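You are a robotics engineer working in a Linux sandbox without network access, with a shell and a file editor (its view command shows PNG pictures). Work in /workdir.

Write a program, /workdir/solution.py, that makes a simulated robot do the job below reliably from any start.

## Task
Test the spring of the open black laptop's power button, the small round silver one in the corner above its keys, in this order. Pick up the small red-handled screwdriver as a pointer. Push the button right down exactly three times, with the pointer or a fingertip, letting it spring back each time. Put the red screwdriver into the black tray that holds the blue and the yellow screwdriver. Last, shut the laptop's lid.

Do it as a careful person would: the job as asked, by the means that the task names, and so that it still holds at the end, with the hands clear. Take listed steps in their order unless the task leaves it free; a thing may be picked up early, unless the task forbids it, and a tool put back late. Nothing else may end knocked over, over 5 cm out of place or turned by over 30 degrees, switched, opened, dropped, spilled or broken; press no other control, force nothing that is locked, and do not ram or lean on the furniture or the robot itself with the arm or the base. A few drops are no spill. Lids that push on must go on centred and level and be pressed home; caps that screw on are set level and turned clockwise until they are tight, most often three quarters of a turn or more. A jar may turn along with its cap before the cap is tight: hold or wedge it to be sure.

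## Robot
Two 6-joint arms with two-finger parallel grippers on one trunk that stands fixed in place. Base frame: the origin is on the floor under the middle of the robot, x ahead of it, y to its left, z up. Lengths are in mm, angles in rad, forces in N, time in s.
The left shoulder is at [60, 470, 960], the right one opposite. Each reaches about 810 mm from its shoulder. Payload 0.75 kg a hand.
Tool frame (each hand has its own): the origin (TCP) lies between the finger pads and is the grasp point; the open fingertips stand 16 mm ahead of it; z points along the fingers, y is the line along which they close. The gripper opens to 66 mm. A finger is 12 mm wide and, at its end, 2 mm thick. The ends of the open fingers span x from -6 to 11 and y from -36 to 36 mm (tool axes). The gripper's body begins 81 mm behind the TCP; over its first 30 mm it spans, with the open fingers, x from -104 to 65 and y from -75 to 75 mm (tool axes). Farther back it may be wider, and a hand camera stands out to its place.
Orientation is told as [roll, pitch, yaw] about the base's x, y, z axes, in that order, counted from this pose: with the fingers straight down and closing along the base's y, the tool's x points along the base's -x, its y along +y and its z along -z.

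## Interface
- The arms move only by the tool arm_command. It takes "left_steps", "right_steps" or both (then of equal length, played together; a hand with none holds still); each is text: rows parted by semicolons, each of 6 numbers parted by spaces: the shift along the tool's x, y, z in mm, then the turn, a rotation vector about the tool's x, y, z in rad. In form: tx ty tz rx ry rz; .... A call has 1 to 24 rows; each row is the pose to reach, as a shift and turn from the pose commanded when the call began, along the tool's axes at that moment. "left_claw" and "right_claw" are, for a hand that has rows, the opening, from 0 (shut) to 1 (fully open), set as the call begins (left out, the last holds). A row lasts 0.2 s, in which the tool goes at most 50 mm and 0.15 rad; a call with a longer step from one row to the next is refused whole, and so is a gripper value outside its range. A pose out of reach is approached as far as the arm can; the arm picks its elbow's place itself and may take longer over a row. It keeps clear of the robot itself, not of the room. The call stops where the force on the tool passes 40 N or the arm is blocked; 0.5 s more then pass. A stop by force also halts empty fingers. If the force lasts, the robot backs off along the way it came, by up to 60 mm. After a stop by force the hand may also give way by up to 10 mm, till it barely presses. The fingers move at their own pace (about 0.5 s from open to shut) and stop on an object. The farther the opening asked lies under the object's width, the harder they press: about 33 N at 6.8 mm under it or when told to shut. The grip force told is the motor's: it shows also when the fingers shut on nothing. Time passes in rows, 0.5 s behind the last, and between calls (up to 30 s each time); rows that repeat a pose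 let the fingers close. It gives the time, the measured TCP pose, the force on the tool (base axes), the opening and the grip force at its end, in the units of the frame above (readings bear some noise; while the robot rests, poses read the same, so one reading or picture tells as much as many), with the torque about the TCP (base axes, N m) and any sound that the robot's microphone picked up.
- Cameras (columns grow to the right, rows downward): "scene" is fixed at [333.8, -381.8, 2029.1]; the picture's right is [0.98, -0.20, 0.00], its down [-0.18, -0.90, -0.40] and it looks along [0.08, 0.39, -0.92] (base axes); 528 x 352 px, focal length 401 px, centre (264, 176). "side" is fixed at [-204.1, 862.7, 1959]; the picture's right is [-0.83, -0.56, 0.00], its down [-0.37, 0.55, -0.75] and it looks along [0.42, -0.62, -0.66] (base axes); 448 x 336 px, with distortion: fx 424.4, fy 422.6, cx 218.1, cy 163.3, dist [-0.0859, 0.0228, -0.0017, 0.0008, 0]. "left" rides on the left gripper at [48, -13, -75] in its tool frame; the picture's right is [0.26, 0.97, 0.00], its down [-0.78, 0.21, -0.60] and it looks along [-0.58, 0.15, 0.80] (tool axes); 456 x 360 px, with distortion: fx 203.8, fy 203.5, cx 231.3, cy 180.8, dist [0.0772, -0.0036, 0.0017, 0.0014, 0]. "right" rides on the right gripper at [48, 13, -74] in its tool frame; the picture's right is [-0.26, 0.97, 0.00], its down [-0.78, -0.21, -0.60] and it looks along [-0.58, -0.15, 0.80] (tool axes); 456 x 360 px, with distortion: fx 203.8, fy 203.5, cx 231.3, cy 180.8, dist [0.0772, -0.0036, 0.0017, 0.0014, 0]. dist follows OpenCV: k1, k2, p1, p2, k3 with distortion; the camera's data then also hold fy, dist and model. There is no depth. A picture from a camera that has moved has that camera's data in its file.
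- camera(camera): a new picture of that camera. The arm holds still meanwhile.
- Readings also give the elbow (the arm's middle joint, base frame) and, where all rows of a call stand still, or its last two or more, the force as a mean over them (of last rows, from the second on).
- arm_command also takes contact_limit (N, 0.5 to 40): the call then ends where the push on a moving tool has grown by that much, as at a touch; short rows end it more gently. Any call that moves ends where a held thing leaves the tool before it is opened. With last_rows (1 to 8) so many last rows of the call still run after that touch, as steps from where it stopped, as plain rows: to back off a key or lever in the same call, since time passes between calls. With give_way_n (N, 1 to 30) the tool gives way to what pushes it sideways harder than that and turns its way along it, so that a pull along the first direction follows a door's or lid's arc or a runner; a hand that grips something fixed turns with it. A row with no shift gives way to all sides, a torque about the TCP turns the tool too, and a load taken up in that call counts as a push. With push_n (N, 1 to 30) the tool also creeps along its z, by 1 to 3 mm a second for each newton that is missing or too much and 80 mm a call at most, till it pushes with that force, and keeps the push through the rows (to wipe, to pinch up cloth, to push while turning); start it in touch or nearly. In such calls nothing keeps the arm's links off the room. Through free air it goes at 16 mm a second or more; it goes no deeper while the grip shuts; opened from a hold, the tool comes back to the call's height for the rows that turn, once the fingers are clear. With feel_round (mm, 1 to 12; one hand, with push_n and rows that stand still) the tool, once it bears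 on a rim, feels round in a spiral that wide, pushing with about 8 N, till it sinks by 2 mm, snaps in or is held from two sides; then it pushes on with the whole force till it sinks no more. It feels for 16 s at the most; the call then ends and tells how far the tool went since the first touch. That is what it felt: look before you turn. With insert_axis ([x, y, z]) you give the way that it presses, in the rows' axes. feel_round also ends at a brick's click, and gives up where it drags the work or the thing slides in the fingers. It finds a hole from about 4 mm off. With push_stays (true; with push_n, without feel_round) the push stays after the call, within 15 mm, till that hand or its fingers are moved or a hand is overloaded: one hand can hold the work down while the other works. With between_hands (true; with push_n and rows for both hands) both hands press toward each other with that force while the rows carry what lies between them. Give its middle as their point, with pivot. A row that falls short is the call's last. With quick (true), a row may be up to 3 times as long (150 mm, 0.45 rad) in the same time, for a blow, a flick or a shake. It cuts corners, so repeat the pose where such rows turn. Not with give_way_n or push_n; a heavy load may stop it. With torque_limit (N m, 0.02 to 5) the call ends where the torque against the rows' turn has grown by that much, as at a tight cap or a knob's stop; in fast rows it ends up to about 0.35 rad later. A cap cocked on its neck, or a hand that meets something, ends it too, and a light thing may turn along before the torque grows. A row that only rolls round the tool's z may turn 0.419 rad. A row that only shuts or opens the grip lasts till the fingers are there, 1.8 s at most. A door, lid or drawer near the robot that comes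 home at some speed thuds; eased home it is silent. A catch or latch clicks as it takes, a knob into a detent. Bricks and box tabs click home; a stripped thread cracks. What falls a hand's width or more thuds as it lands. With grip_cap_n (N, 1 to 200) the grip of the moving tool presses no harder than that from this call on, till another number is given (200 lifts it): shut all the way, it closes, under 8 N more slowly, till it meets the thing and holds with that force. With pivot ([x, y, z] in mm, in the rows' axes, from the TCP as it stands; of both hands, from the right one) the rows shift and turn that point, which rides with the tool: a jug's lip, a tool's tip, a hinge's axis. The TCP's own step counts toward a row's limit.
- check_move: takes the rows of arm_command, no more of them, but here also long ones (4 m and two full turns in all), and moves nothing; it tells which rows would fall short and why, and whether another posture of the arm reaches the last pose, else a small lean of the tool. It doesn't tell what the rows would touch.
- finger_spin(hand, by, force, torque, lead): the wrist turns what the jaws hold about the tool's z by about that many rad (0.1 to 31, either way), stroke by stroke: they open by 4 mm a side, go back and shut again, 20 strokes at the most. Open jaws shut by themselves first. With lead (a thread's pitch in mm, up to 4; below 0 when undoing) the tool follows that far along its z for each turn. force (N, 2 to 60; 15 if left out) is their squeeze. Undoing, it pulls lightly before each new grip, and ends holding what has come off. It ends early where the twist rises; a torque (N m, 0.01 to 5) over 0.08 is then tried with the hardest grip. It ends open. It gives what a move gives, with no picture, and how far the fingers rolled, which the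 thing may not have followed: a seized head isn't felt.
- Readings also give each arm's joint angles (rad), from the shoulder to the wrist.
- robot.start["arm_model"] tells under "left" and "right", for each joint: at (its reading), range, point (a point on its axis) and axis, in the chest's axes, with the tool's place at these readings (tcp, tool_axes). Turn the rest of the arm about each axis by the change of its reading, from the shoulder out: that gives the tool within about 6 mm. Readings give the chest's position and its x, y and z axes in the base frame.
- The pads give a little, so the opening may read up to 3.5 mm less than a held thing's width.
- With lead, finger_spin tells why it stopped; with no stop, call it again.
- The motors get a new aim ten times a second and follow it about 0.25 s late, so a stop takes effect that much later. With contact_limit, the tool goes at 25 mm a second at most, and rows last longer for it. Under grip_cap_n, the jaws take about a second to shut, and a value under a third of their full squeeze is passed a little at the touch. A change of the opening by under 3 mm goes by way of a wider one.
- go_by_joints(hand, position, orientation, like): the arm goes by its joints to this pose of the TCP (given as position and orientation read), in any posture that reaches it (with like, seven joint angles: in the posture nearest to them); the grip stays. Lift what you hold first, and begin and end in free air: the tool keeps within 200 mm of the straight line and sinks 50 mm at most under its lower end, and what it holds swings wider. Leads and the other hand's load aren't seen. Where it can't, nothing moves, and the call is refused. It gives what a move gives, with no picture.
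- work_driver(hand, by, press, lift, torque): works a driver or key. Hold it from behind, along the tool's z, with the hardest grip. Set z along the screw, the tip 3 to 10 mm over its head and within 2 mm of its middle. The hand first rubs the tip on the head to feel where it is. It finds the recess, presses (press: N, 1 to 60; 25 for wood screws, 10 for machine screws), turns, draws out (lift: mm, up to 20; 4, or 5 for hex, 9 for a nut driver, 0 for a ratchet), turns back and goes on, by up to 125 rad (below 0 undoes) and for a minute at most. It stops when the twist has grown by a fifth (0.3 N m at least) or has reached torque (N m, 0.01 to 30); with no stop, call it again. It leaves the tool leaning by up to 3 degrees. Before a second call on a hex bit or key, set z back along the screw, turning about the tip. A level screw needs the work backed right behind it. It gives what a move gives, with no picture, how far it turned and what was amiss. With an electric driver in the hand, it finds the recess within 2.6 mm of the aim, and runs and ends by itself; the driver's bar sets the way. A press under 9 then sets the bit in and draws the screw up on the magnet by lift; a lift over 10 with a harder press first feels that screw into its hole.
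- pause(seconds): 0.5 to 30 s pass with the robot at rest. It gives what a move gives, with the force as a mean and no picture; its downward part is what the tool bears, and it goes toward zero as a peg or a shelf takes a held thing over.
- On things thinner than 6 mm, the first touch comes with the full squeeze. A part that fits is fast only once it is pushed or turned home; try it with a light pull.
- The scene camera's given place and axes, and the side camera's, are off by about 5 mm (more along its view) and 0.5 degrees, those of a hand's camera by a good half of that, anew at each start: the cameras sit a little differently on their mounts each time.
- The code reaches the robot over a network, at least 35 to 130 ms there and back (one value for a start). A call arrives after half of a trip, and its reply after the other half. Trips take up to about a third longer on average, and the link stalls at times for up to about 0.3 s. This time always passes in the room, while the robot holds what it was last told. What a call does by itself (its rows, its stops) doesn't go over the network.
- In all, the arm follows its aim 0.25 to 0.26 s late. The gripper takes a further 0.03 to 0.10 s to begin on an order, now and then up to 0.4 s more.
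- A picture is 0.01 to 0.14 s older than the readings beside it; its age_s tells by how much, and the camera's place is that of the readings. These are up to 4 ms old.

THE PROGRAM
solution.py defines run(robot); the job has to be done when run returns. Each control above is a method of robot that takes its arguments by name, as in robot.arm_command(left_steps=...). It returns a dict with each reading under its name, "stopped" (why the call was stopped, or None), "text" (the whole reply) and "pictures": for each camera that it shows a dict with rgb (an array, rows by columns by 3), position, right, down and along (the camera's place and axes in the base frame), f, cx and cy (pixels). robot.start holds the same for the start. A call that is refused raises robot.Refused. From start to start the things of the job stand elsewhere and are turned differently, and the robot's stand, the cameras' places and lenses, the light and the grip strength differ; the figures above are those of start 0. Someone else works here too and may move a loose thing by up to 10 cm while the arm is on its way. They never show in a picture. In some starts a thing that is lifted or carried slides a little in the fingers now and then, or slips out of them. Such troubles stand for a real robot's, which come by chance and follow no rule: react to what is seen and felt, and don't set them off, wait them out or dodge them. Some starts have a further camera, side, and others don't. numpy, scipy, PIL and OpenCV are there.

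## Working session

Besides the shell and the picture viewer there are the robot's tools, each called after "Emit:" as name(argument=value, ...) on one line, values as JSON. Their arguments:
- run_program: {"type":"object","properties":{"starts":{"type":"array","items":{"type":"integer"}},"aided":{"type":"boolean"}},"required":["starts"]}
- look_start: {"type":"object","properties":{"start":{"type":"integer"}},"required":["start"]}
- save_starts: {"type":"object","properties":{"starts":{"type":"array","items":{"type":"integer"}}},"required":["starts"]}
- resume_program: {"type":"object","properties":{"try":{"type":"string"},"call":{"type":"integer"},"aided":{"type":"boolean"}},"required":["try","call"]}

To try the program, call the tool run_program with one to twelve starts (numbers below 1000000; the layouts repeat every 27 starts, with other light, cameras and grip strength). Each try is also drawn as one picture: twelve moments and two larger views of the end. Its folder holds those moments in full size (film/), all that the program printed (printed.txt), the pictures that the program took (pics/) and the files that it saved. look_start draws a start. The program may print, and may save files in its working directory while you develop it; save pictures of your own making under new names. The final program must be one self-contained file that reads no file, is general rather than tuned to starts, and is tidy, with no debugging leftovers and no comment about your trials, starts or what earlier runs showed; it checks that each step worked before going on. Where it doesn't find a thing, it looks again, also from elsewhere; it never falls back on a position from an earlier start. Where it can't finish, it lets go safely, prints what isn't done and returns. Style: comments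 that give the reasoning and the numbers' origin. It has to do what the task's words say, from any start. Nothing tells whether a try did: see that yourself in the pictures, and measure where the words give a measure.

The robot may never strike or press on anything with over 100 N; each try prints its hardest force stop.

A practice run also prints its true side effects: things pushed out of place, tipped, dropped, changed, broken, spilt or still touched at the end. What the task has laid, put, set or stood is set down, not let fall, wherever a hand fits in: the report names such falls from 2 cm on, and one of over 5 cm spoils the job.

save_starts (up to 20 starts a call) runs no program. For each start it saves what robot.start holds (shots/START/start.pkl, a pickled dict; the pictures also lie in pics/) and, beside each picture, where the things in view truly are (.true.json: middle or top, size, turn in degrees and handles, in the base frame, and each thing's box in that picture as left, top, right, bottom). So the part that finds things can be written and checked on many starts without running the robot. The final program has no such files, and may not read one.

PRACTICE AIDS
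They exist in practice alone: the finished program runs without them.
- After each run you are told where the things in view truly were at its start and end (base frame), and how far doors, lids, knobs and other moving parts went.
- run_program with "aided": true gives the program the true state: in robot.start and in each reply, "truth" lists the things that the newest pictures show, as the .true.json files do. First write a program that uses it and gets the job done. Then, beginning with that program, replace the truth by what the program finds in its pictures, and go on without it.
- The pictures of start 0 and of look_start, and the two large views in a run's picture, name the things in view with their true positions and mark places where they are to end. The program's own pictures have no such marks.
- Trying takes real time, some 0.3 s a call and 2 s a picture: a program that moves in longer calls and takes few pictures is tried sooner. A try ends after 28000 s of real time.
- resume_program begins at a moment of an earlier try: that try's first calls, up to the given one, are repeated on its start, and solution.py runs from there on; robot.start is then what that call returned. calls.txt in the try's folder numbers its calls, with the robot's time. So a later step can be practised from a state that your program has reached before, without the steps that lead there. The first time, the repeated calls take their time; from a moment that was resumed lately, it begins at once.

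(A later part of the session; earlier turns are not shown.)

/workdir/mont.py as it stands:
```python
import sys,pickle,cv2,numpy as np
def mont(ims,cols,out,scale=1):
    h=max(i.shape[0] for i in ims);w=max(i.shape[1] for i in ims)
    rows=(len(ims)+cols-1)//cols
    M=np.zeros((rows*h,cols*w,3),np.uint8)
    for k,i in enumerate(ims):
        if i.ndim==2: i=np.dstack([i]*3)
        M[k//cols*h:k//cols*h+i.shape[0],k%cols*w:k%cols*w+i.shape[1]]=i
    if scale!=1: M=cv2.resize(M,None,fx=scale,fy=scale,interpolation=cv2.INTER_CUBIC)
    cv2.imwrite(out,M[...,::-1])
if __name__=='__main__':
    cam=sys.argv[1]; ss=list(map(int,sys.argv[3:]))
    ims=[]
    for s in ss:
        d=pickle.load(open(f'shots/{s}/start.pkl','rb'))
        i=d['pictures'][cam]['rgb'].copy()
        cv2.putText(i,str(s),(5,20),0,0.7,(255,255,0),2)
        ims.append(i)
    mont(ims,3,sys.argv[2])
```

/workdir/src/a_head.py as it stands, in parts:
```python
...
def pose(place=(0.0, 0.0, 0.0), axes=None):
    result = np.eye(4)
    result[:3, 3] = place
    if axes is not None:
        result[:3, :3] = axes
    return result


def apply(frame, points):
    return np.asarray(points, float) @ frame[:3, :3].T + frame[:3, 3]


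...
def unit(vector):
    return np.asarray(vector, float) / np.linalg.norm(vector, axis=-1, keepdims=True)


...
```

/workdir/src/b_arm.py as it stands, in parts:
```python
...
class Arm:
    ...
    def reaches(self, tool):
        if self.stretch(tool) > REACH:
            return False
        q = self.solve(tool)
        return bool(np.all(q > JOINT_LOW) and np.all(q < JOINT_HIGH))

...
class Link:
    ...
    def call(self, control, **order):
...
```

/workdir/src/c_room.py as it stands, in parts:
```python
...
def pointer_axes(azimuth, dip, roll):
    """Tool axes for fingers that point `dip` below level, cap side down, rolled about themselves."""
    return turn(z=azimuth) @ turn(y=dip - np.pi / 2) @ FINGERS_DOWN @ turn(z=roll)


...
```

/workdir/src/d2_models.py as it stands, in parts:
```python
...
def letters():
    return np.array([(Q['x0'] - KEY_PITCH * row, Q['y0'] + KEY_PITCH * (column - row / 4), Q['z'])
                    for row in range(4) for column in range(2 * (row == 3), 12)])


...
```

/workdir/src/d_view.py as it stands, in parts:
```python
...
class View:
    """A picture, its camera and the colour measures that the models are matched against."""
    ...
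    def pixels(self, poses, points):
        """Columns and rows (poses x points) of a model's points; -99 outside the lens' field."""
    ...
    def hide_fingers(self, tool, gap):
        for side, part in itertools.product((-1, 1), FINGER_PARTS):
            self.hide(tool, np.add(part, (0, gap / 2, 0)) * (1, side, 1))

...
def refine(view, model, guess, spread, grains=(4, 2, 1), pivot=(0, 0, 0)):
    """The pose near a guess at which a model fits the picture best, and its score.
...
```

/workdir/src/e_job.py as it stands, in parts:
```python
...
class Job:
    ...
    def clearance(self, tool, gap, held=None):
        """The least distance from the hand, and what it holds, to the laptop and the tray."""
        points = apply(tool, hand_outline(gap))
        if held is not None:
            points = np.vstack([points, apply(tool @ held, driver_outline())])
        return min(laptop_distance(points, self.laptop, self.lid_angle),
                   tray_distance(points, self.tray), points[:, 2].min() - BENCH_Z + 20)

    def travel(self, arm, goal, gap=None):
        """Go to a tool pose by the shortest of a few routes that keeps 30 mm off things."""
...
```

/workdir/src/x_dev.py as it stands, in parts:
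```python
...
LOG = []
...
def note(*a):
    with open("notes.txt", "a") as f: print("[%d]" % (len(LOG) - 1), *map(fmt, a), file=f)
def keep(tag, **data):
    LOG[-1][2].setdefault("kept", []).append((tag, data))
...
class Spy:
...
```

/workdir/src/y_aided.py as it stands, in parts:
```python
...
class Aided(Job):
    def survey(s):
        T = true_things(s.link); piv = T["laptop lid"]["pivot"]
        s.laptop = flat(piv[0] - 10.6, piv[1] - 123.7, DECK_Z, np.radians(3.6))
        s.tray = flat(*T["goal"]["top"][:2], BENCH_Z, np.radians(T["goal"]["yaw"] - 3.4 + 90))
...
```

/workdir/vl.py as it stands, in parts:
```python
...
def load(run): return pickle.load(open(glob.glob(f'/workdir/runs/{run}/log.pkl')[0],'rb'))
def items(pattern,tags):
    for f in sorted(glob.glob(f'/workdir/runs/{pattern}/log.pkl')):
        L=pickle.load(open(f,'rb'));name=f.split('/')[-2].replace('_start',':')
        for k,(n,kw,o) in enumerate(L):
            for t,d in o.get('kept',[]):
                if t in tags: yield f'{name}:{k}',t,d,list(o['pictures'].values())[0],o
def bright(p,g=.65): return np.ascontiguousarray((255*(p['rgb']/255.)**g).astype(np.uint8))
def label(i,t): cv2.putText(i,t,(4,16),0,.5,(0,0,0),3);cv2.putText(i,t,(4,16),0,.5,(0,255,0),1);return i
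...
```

View /workdir/v/a.png

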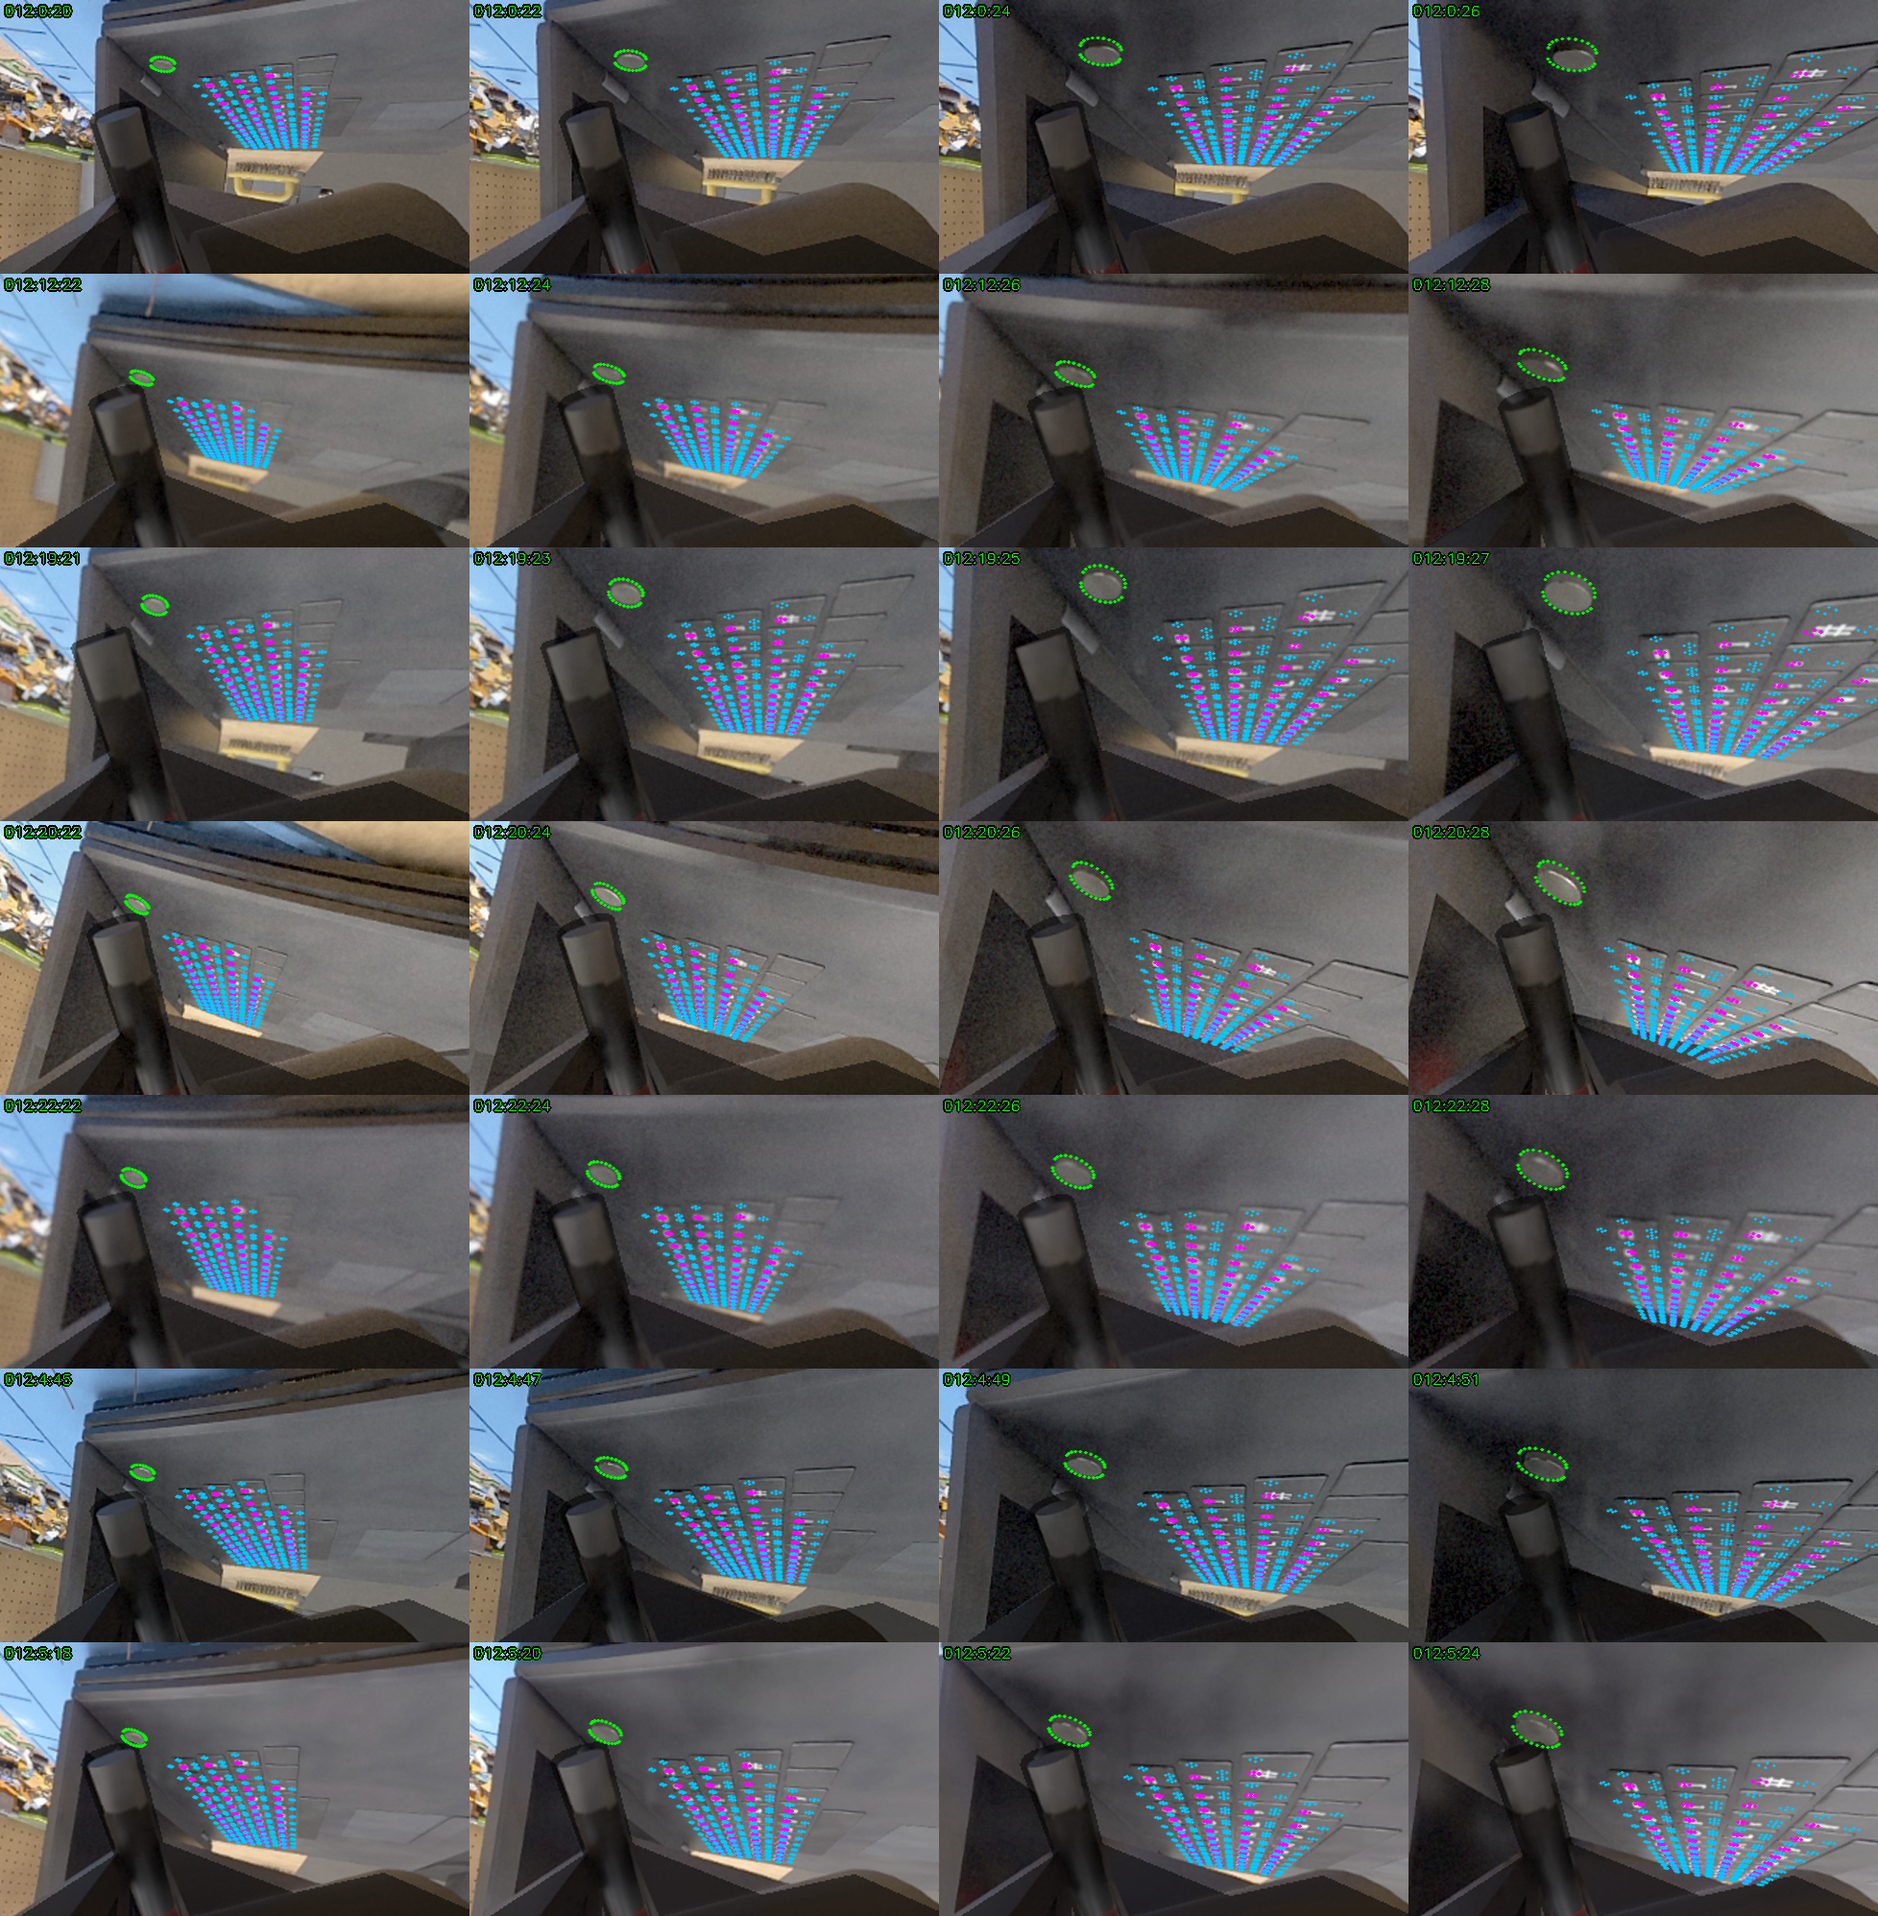

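```bash
cd /workdir && for r in runs/00[3-8]* runs/01[34]*; do echo $r $(ls $r) $(ls $r/pics | grep -c png); done; cat > t4.py <<'E'
from vl import *
ims=[]
for name,t,d,p,o in items('012*',['laptop']):
    if name not in ('012:19:21','012:19:23','012:19:25','012:20:24','012:5:20','012:4:47'): continue
    v=View(p);v.hide_fingers(d['tool'],d['gap'])
    g=d['guess'];dist=np.linalg.norm(g[:3,3]-v.place);sg=4+.04*dist
    f,s=refine(v,button_model,g,(sg,sg,sg,3,3,3))
    ys,xs=np.meshgrid(np.arange(140,-40,-.2),np.arange(20,-110,-.2))
    pts=np.c_[xs.ravel(),ys.ravel(),1.2+0*xs.ravel()]
    u,w=v.pixels(f[None],pts)
    im=cv2.remap(bright(p,.55),u.reshape(xs.shape),w.reshape(xs.shape),cv2.INTER_CUBIC)
    for x,y,z in letters(): cv2.circle(im,(int((140-y)*5),int((20-x)*5)),2,(255,0,0),-1)
    cv2.circle(im,(700,100),35,(0,255,0),1)
    ims.append(label(im,name))
mont(ims,2,'v/a.png')
E
python t4.py
```

```text
runs/003_start0 calls.txt film film.png log.pkl pics printed.txt solution.py 14
runs/004_start9 calls.txt film film.png log.pkl pics printed.txt solution.py 16
runs/005_start36 calls.txt film film.png log.pkl pics printed.txt solution.py 20
runs/006_start36 calls.txt film film.png log.pkl pics printed.txt solution.py 17
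runs/007_start1 calls.txt film film.png log.pkl pics printed.txt solution.py 4
runs/007_start41 calls.txt film film.png log.pkl pics printed.txt solution.py 4
runs/008_start10 calls.txt film film.png log.pkl pics printed.txt solution.py 13
runs/008_start14 calls.txt film film.png log.pkl pics printed.txt solution.py 13
runs/013_start5 calls.txt film film.png log.pkl notes.txt pics printed.txt solution.py 4
runs/014_start4 calls.txt film film.png log.pkl notes.txt pics printed.txt solution.py 4
```

View /workdir/v/a.png

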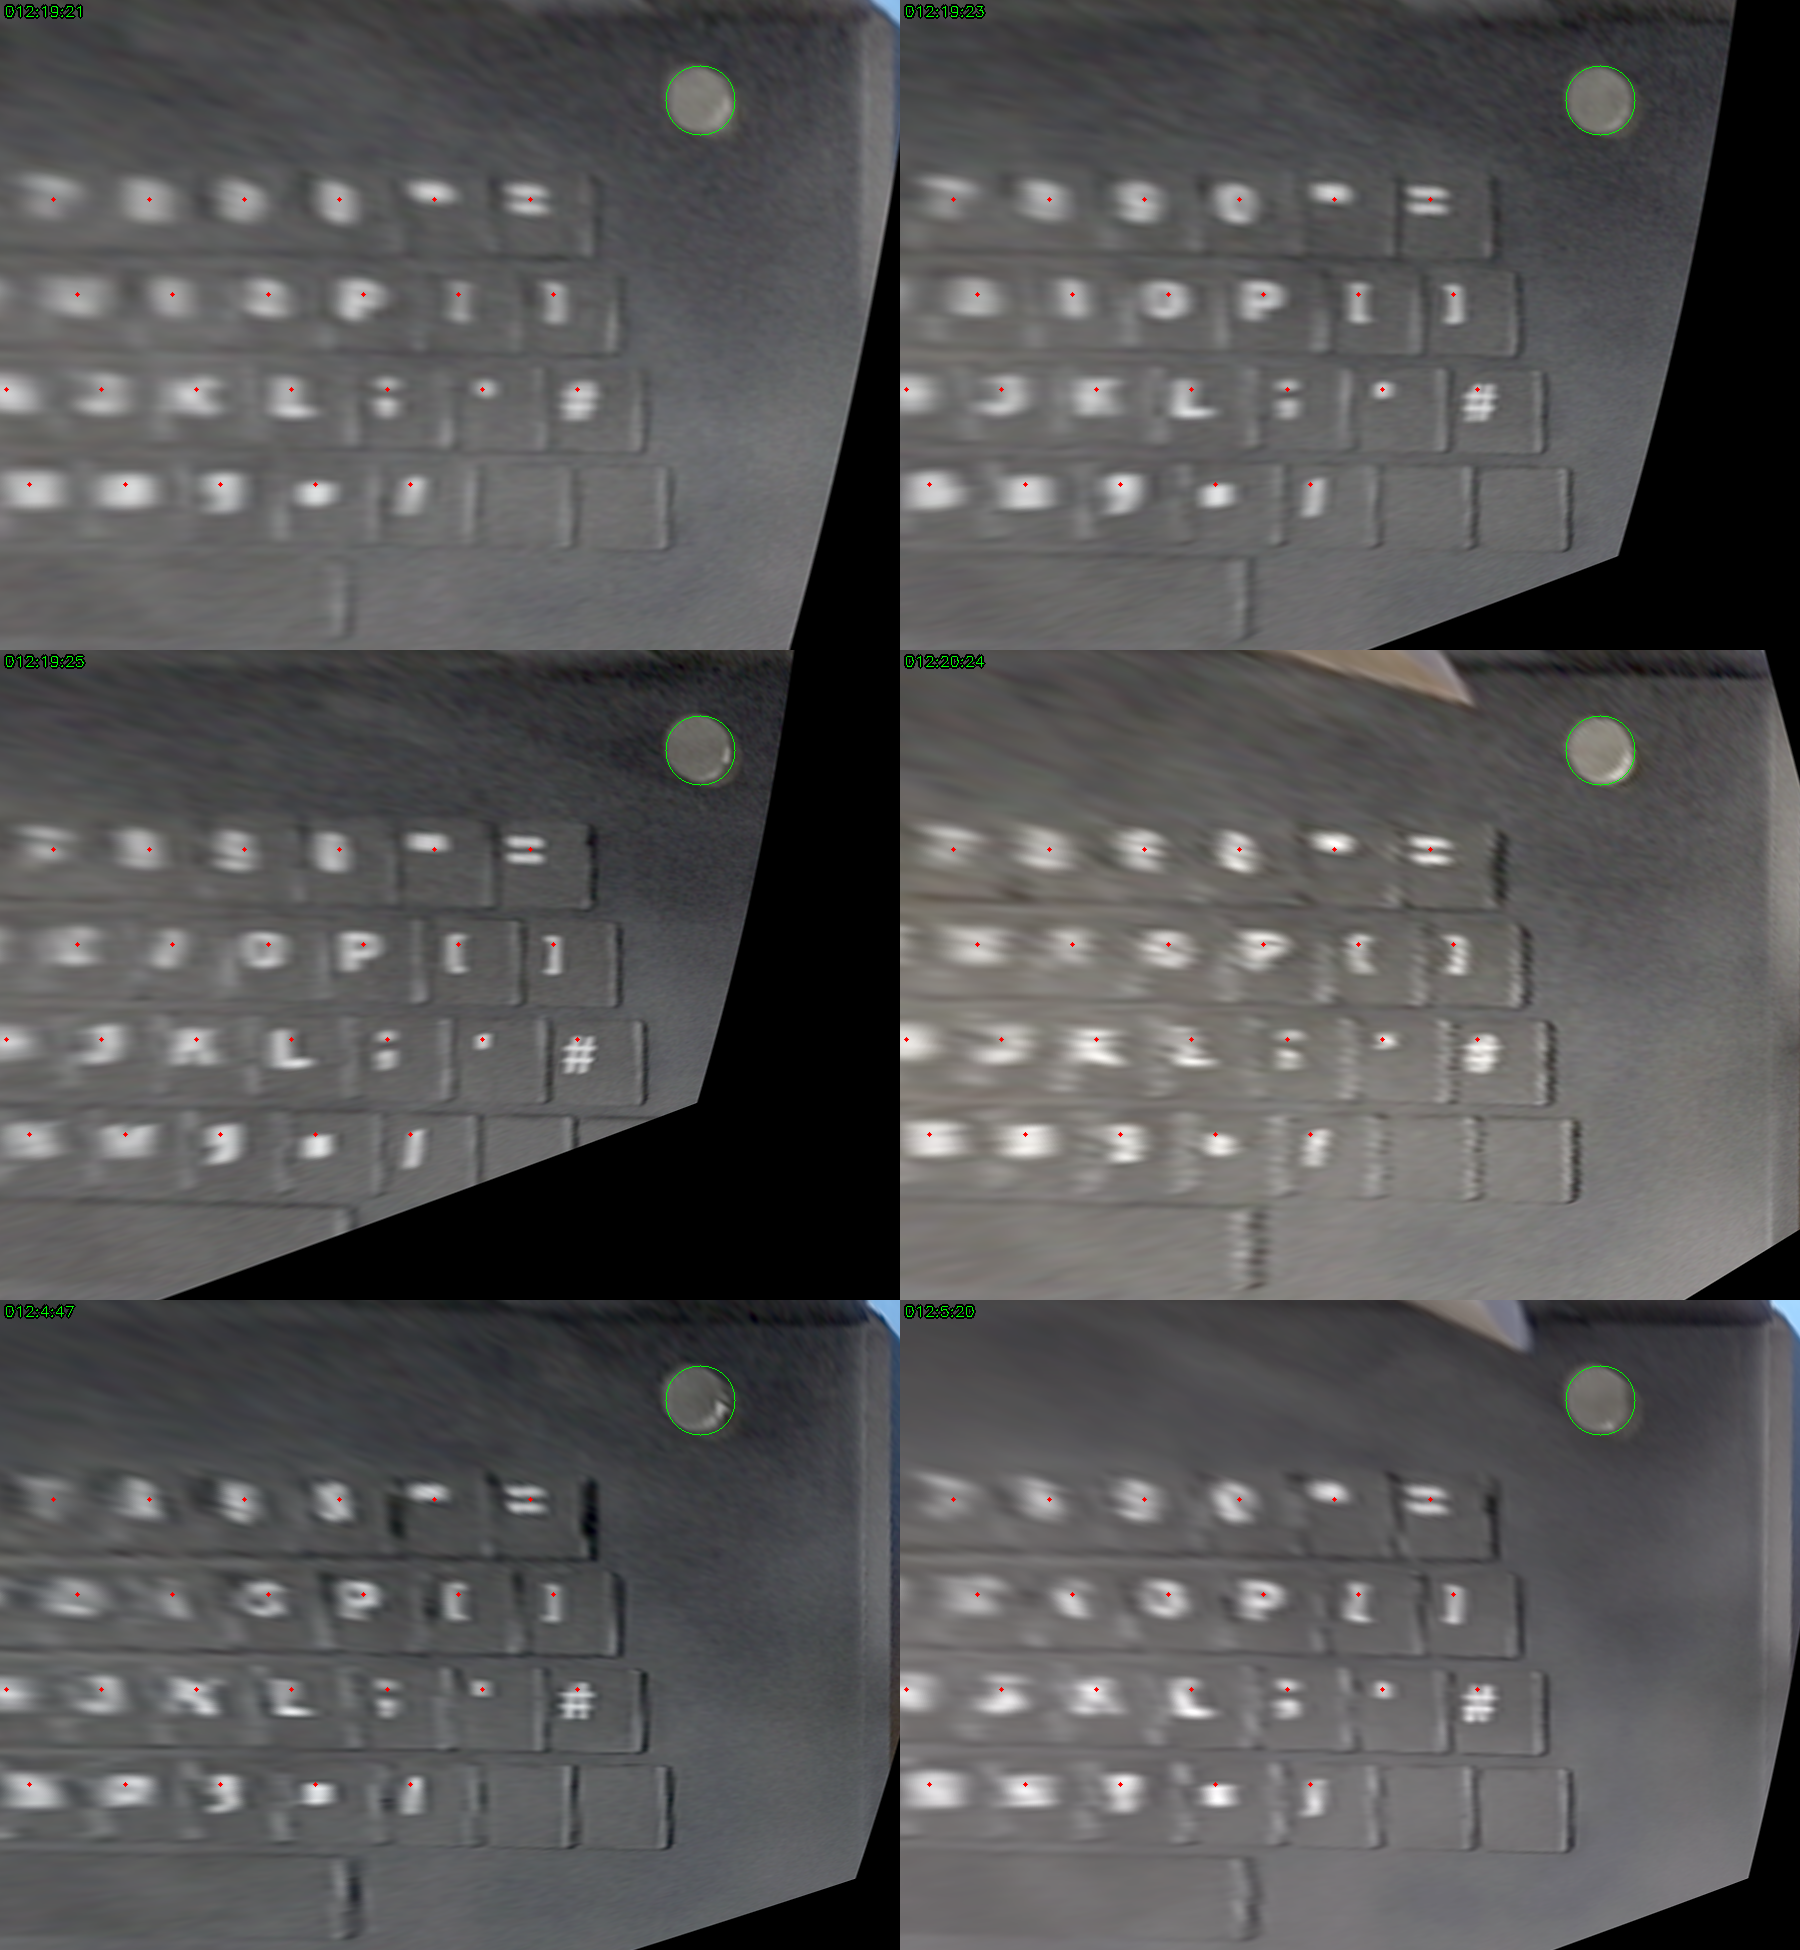

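```bash
cd /workdir && cat > t4.py <<'E'
from vl import *
ims=[]
for r in ('003_start0','004_start9','005_start36','006_start36'):
    L=load(r)
    for k,(n,kw,o) in enumerate(L):
        if k==0: continue
        for c,p in o.get('pictures',{}).items():
            if c in('left','right'): ims.append(label(cv2.resize(bright(p),None,fx=.55,fy=.55,interpolation=cv2.INTER_AREA),f'{r[:3]}:{k}'))
mont(ims,8,'v/a.png')
E
python t4.py
```

```text
(no output)
```

View /workdir/v/a.png

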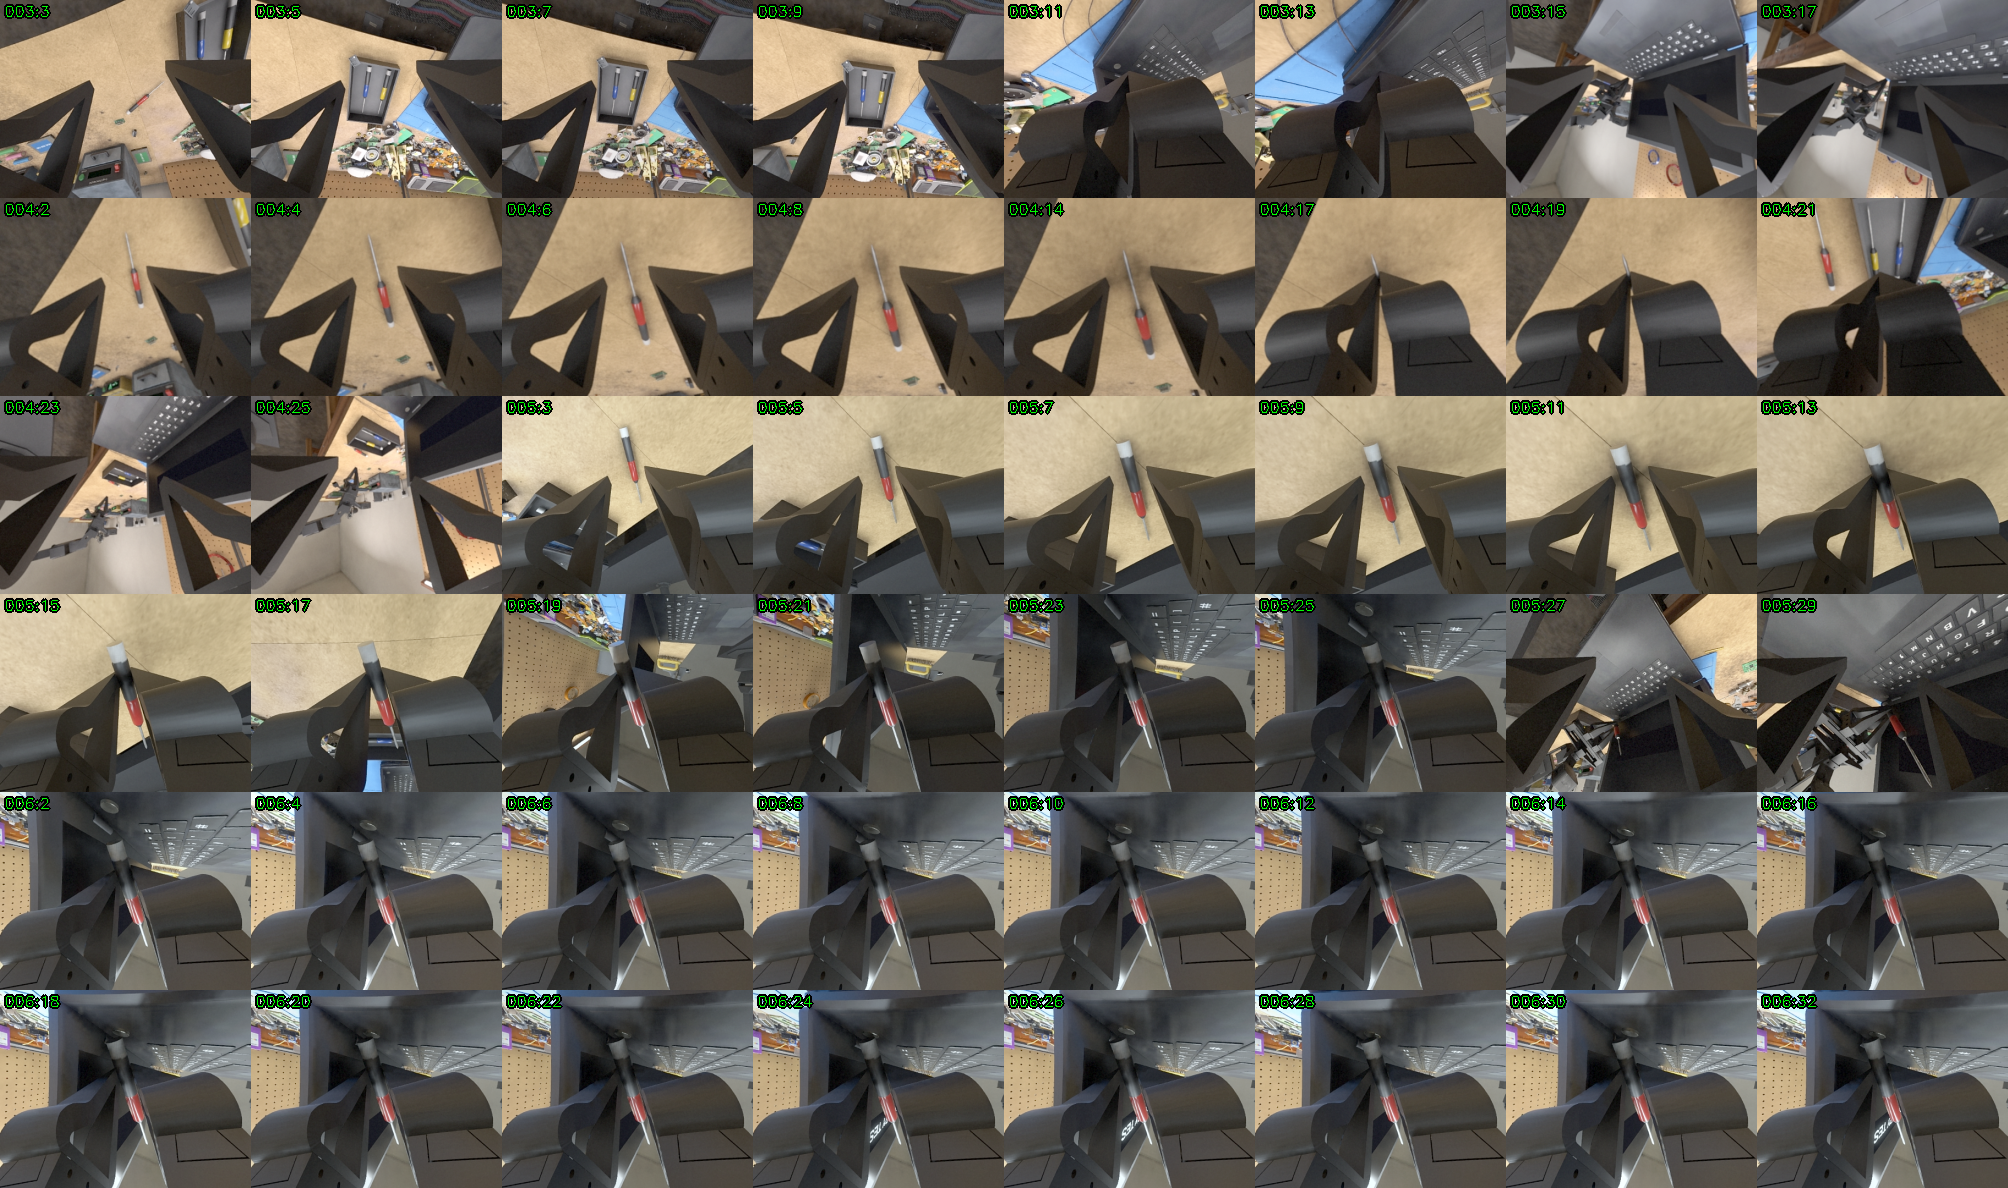

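```bash
cd /workdir && cat > dev/cal1.py <<'E'

def run(robot):
    try:
        j = Aided(Spy(robot)); j.survey(); arm = j.right
        def look(frame, target, az, dip, dist, tag):
            for roll in (0, -30, 30, -60, 60):
                axes = pointer_axes(*np.radians([az, dip, roll]))
                d = axes @ unit(np.array((-0.3, -0.1, 0.95)))
                tool = pose(apply(frame, target) - dist * d - axes @ (48, 13, -74), axes)
                if arm.reaches(tool) and j.clearance(tool, 66) > 22:
                    j.travel(arm, tool, 66)
                    j.link.call("camera", camera="right")
                    keep(tag, guess=frame, tool=arm.tool, gap=arm.gap)
                    return
            note("no", az, dip, dist)
        for az, dip, dist in ((60, 80, 300), (60, 80, 220), (60, 75, 170), (60, 75, 140), (30, 70, 150), (30, 70, 200), (80, 60, 150), (80, 60, 210), (10, 70, 170), (40, 85, 160)):
            look(j.laptop, (-45, 35, 0), az, dip, dist, "cal")
        for az, dip, dist in ((0, 85, 300), (0, 85, 200), (40, 80, 200), (0, 60, 220)):
            look(j.tray, (0, 0, 0), az, dip, dist, "caltray")
    except Exception:
        traceback.print_exc(file=__import__("sys").stdout)
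    pickle.dump(LOG, open("log.pkl", "wb"))
E
cat src/a_head.py src/b_arm.py src/c_room.py src/e_job.py src/x_dev.py src/y_aided.py dev/cal1.py > solution.py
```

```text
(no output)
```

Emit:
run_program(starts=[5,19], aided=true)

```text
start 5: the program ran to its end; ended at 34 s after 17 calls; force stops 0; side effects: none; picture: runs/015_start5/film.png
truly, at the start (base frame, mm): precision screwdriver middle [511.0, -337.0, 887.0], turned 87.0 degrees; screwdriver tray top [482.0, -241.0, 884.0], turned -90.0 degrees; laptop lid middle [483.0, 50.0, 1017.0], turned to 85.3 degrees (shut 0.0, open 120.0); scrubbing brush middle [447.0, 550.0, 922.0], turned 0.0 degrees; vice jaw middle [360.0, 740.0, 950.0], slid to 0.0 (shut 0.0, open 80.0); vice screw bar middle [285.0, 740.0, 926.0], turned to 0.0 degrees (shut 0.0, open -200.0); edge connector strip middle [448.0, 241.0, 881.0], turned -114.0 degrees; precision screwdriver middle [480.0, -279.0, 891.0], turned -93.0 degrees; screwdriver tray middle [482.0, -241.0, 900.0], turned -93.0 degrees; memory board middle [539.0, 291.0, 881.0], turned 2.0 degrees; spray bottle trigger middle [595.0, 748.0, 1105.0], turned to -0.0 degrees (shut 0.0, open 20.0); precision screwdriver middle [483.0, -227.0, 891.0], turned -93.0 degrees; coax socket middle [588.0, 270.0, 885.0], turned -76.0 degrees
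truly, at the end (base frame, mm): precision screwdriver middle [511.0, -337.0, 887.0], turned 87.0 degrees; laptop power button middle [479.0, -73.0, 906.0], slid to -0.0 (shut 0.0, open 1.0); screwdriver tray top [482.0, -241.0, 884.0], turned -90.0 degrees; laptop lid middle [483.0, 50.0, 1017.0], turned to 85.3 degrees (shut 0.0, open 120.0); screwdriver tray middle [482.0, -241.0, 900.0], turned -93.0 degrees; precision screwdriver middle [483.0, -227.0, 891.0], turned -93.0 degrees; antenna lead middle [413.0, -142.0, 868.0]; antenna lead middle [392.0, -137.0, 870.0]; precision screwdriver middle [480.0, -279.0, 891.0], turned -93.0 degrees; plastic offcut middle [577.0, -199.0, 922.0], turned -145.0 degrees; board fragment middle [617.0, -243.0, 896.0], turned 131.0 degrees; switch board middle [615.0, -157.0, 884.0], turned -146.0 degrees; tuner can middle [635.0, -216.0, 888.0], turned -86.0 degrees; spindle motor middle [634.0, -174.0, 891.0], turned -90.0 degrees; capacitor middle [643.0, -237.0, 885.0], turned 83.0 degrees; plastic gear middle [667.0, -245.0, 892.0], turned -91.0 degrees
truly, parts that move: laptop lid turns from 0 (shut) to 120 (open) degrees: 85.3 at the start, 85.3 to 85.3 on the way, 85.3 at the end; vice jaw slides from 0 (shut) to 80 (open) mm: 0 at the start, 0 to 0 on the way, 0 at the end; vice screw bar turns from 0 (shut) to -200 (open) degrees: 0 at the start, 0 to 0 on the way, 0 at the end; spray bottle trigger turns from 0 (shut) to 20 (open) degrees: -0 at the start, -0 to -0 on the way, -0 at the end; laptop power button slides from 0 (shut) to 1 (open) mm: -0 at the start, -0 to -0 on the way, -0 at the end

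start 19: the program ran to its end; ended at 35 s after 17 calls; force stops 0; side effects: none; picture: runs/015_start19/film.png
truly, at the start (base frame, mm): precision screwdriver middle [386.0, -486.0, 887.0], turned -103.0 degrees; screwdriver tray top [432.0, -291.0, 884.0], turned -90.0 degrees; laptop lid middle [433.0, -1.0, 1017.0], turned to 85.3 degrees (shut 0.0, open 120.0); scrubbing brush middle [397.0, 500.0, 922.0], turned 0.0 degrees; vice jaw middle [310.0, 690.0, 950.0], slid to 0.0 (shut 0.0, open 80.0); vice screw bar middle [235.0, 690.0, 926.0], turned to 0.0 degrees (shut 0.0, open -200.0); screwdriver tray middle [432.0, -291.0, 900.0], turned -93.0 degrees; precision screwdriver middle [430.0, -329.0, 891.0], turned -93.0 degrees; antenna lead middle [342.0, -187.0, 870.0]; precision screwdriver middle [433.0, -277.0, 891.0], turned -93.0 degrees; antenna lead middle [363.0, -193.0, 868.0]; edge connector strip middle [398.0, 191.0, 881.0], turned -114.0 degrees; memory board middle [489.0, 241.0, 881.0], turned 2.0 degrees; spray bottle middle [545.0, 735.0, 1015.0], turned 90.0 degrees; plastic offcut middle [527.0, -249.0, 922.0], turned -145.0 degrees; salvaged transformer middle [660.0, 470.0, 892.0], turned -78.0 degrees
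truly, at the end (base frame, mm): precision screwdriver middle [386.0, -486.0, 887.0], turned -103.0 degrees; laptop power button middle [429.0, -123.0, 906.0], slid to -0.0 (shut 0.0, open 1.0); screwdriver tray top [432.0, -291.0, 884.0], turned -90.0 degrees; laptop lid middle [433.0, -1.0, 1017.0], turned to 85.3 degrees (shut 0.0, open 120.0); screwdriver tray middle [432.0, -291.0, 900.0], turned -93.0 degrees; antenna lead middle [363.0, -193.0, 868.0]; antenna lead middle [342.0, -187.0, 870.0]; precision screwdriver middle [433.0, -277.0, 891.0], turned -93.0 degrees; precision screwdriver middle [430.0, -329.0, 891.0], turned -93.0 degrees; plastic offcut middle [527.0, -249.0, 922.0], turned -145.0 degrees; board fragment middle [567.0, -293.0, 896.0], turned 131.0 degrees; switch board middle [565.0, -208.0, 884.0], turned -146.0 degrees; scrubbing brush middle [397.0, 500.0, 922.0], turned 0.0 degrees; tuner can middle [585.0, -266.0, 888.0], turned -86.0 degrees; spindle motor middle [584.0, -224.0, 891.0], turned -90.0 degrees; plastic gear middle [616.0, -295.0, 892.0], turned -91.0 degrees
truly, parts that move: laptop lid turns from 0 (shut) to 120 (open) degrees: 85.3 at the start, 85.3 to 85.3 on the way, 85.3 at the end; vice jaw slides from 0 (shut) to 80 (open) mm: 0 at the start, 0 to 0 on the way, 0 at the end; vice screw bar turns from 0 (shut) to -200 (open) degrees: 0 at the start, 0 to 0 on the way, 0 at the end; laptop power button slides from 0 (shut) to 1 (open) mm: -0 at the start, -0 to -0 on the way, -0 at the end
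```

```bash
cd /workdir && cat runs/015*/printed.txt runs/015*/notes.txt | grep -v travel; cat > t4.py <<'E'
from vl import *
ims=[label(bright(p),name) for name,t,d,p,o in items('015*',['cal','caltray'])]
mont(ims,4,'v/a.png')
E
python t4.py
```

```text
[2] no 60 80 220
[2] no 60 75 170
[2] no 60 75 140
[2] no 30 70 150
[4] no 80 60 150
[8] no 40 85 160
[2] no 60 80 220
[2] no 60 75 170
[2] no 60 75 140
[2] no 30 70 150
[4] no 80 60 150
[8] no 40 85 160
```

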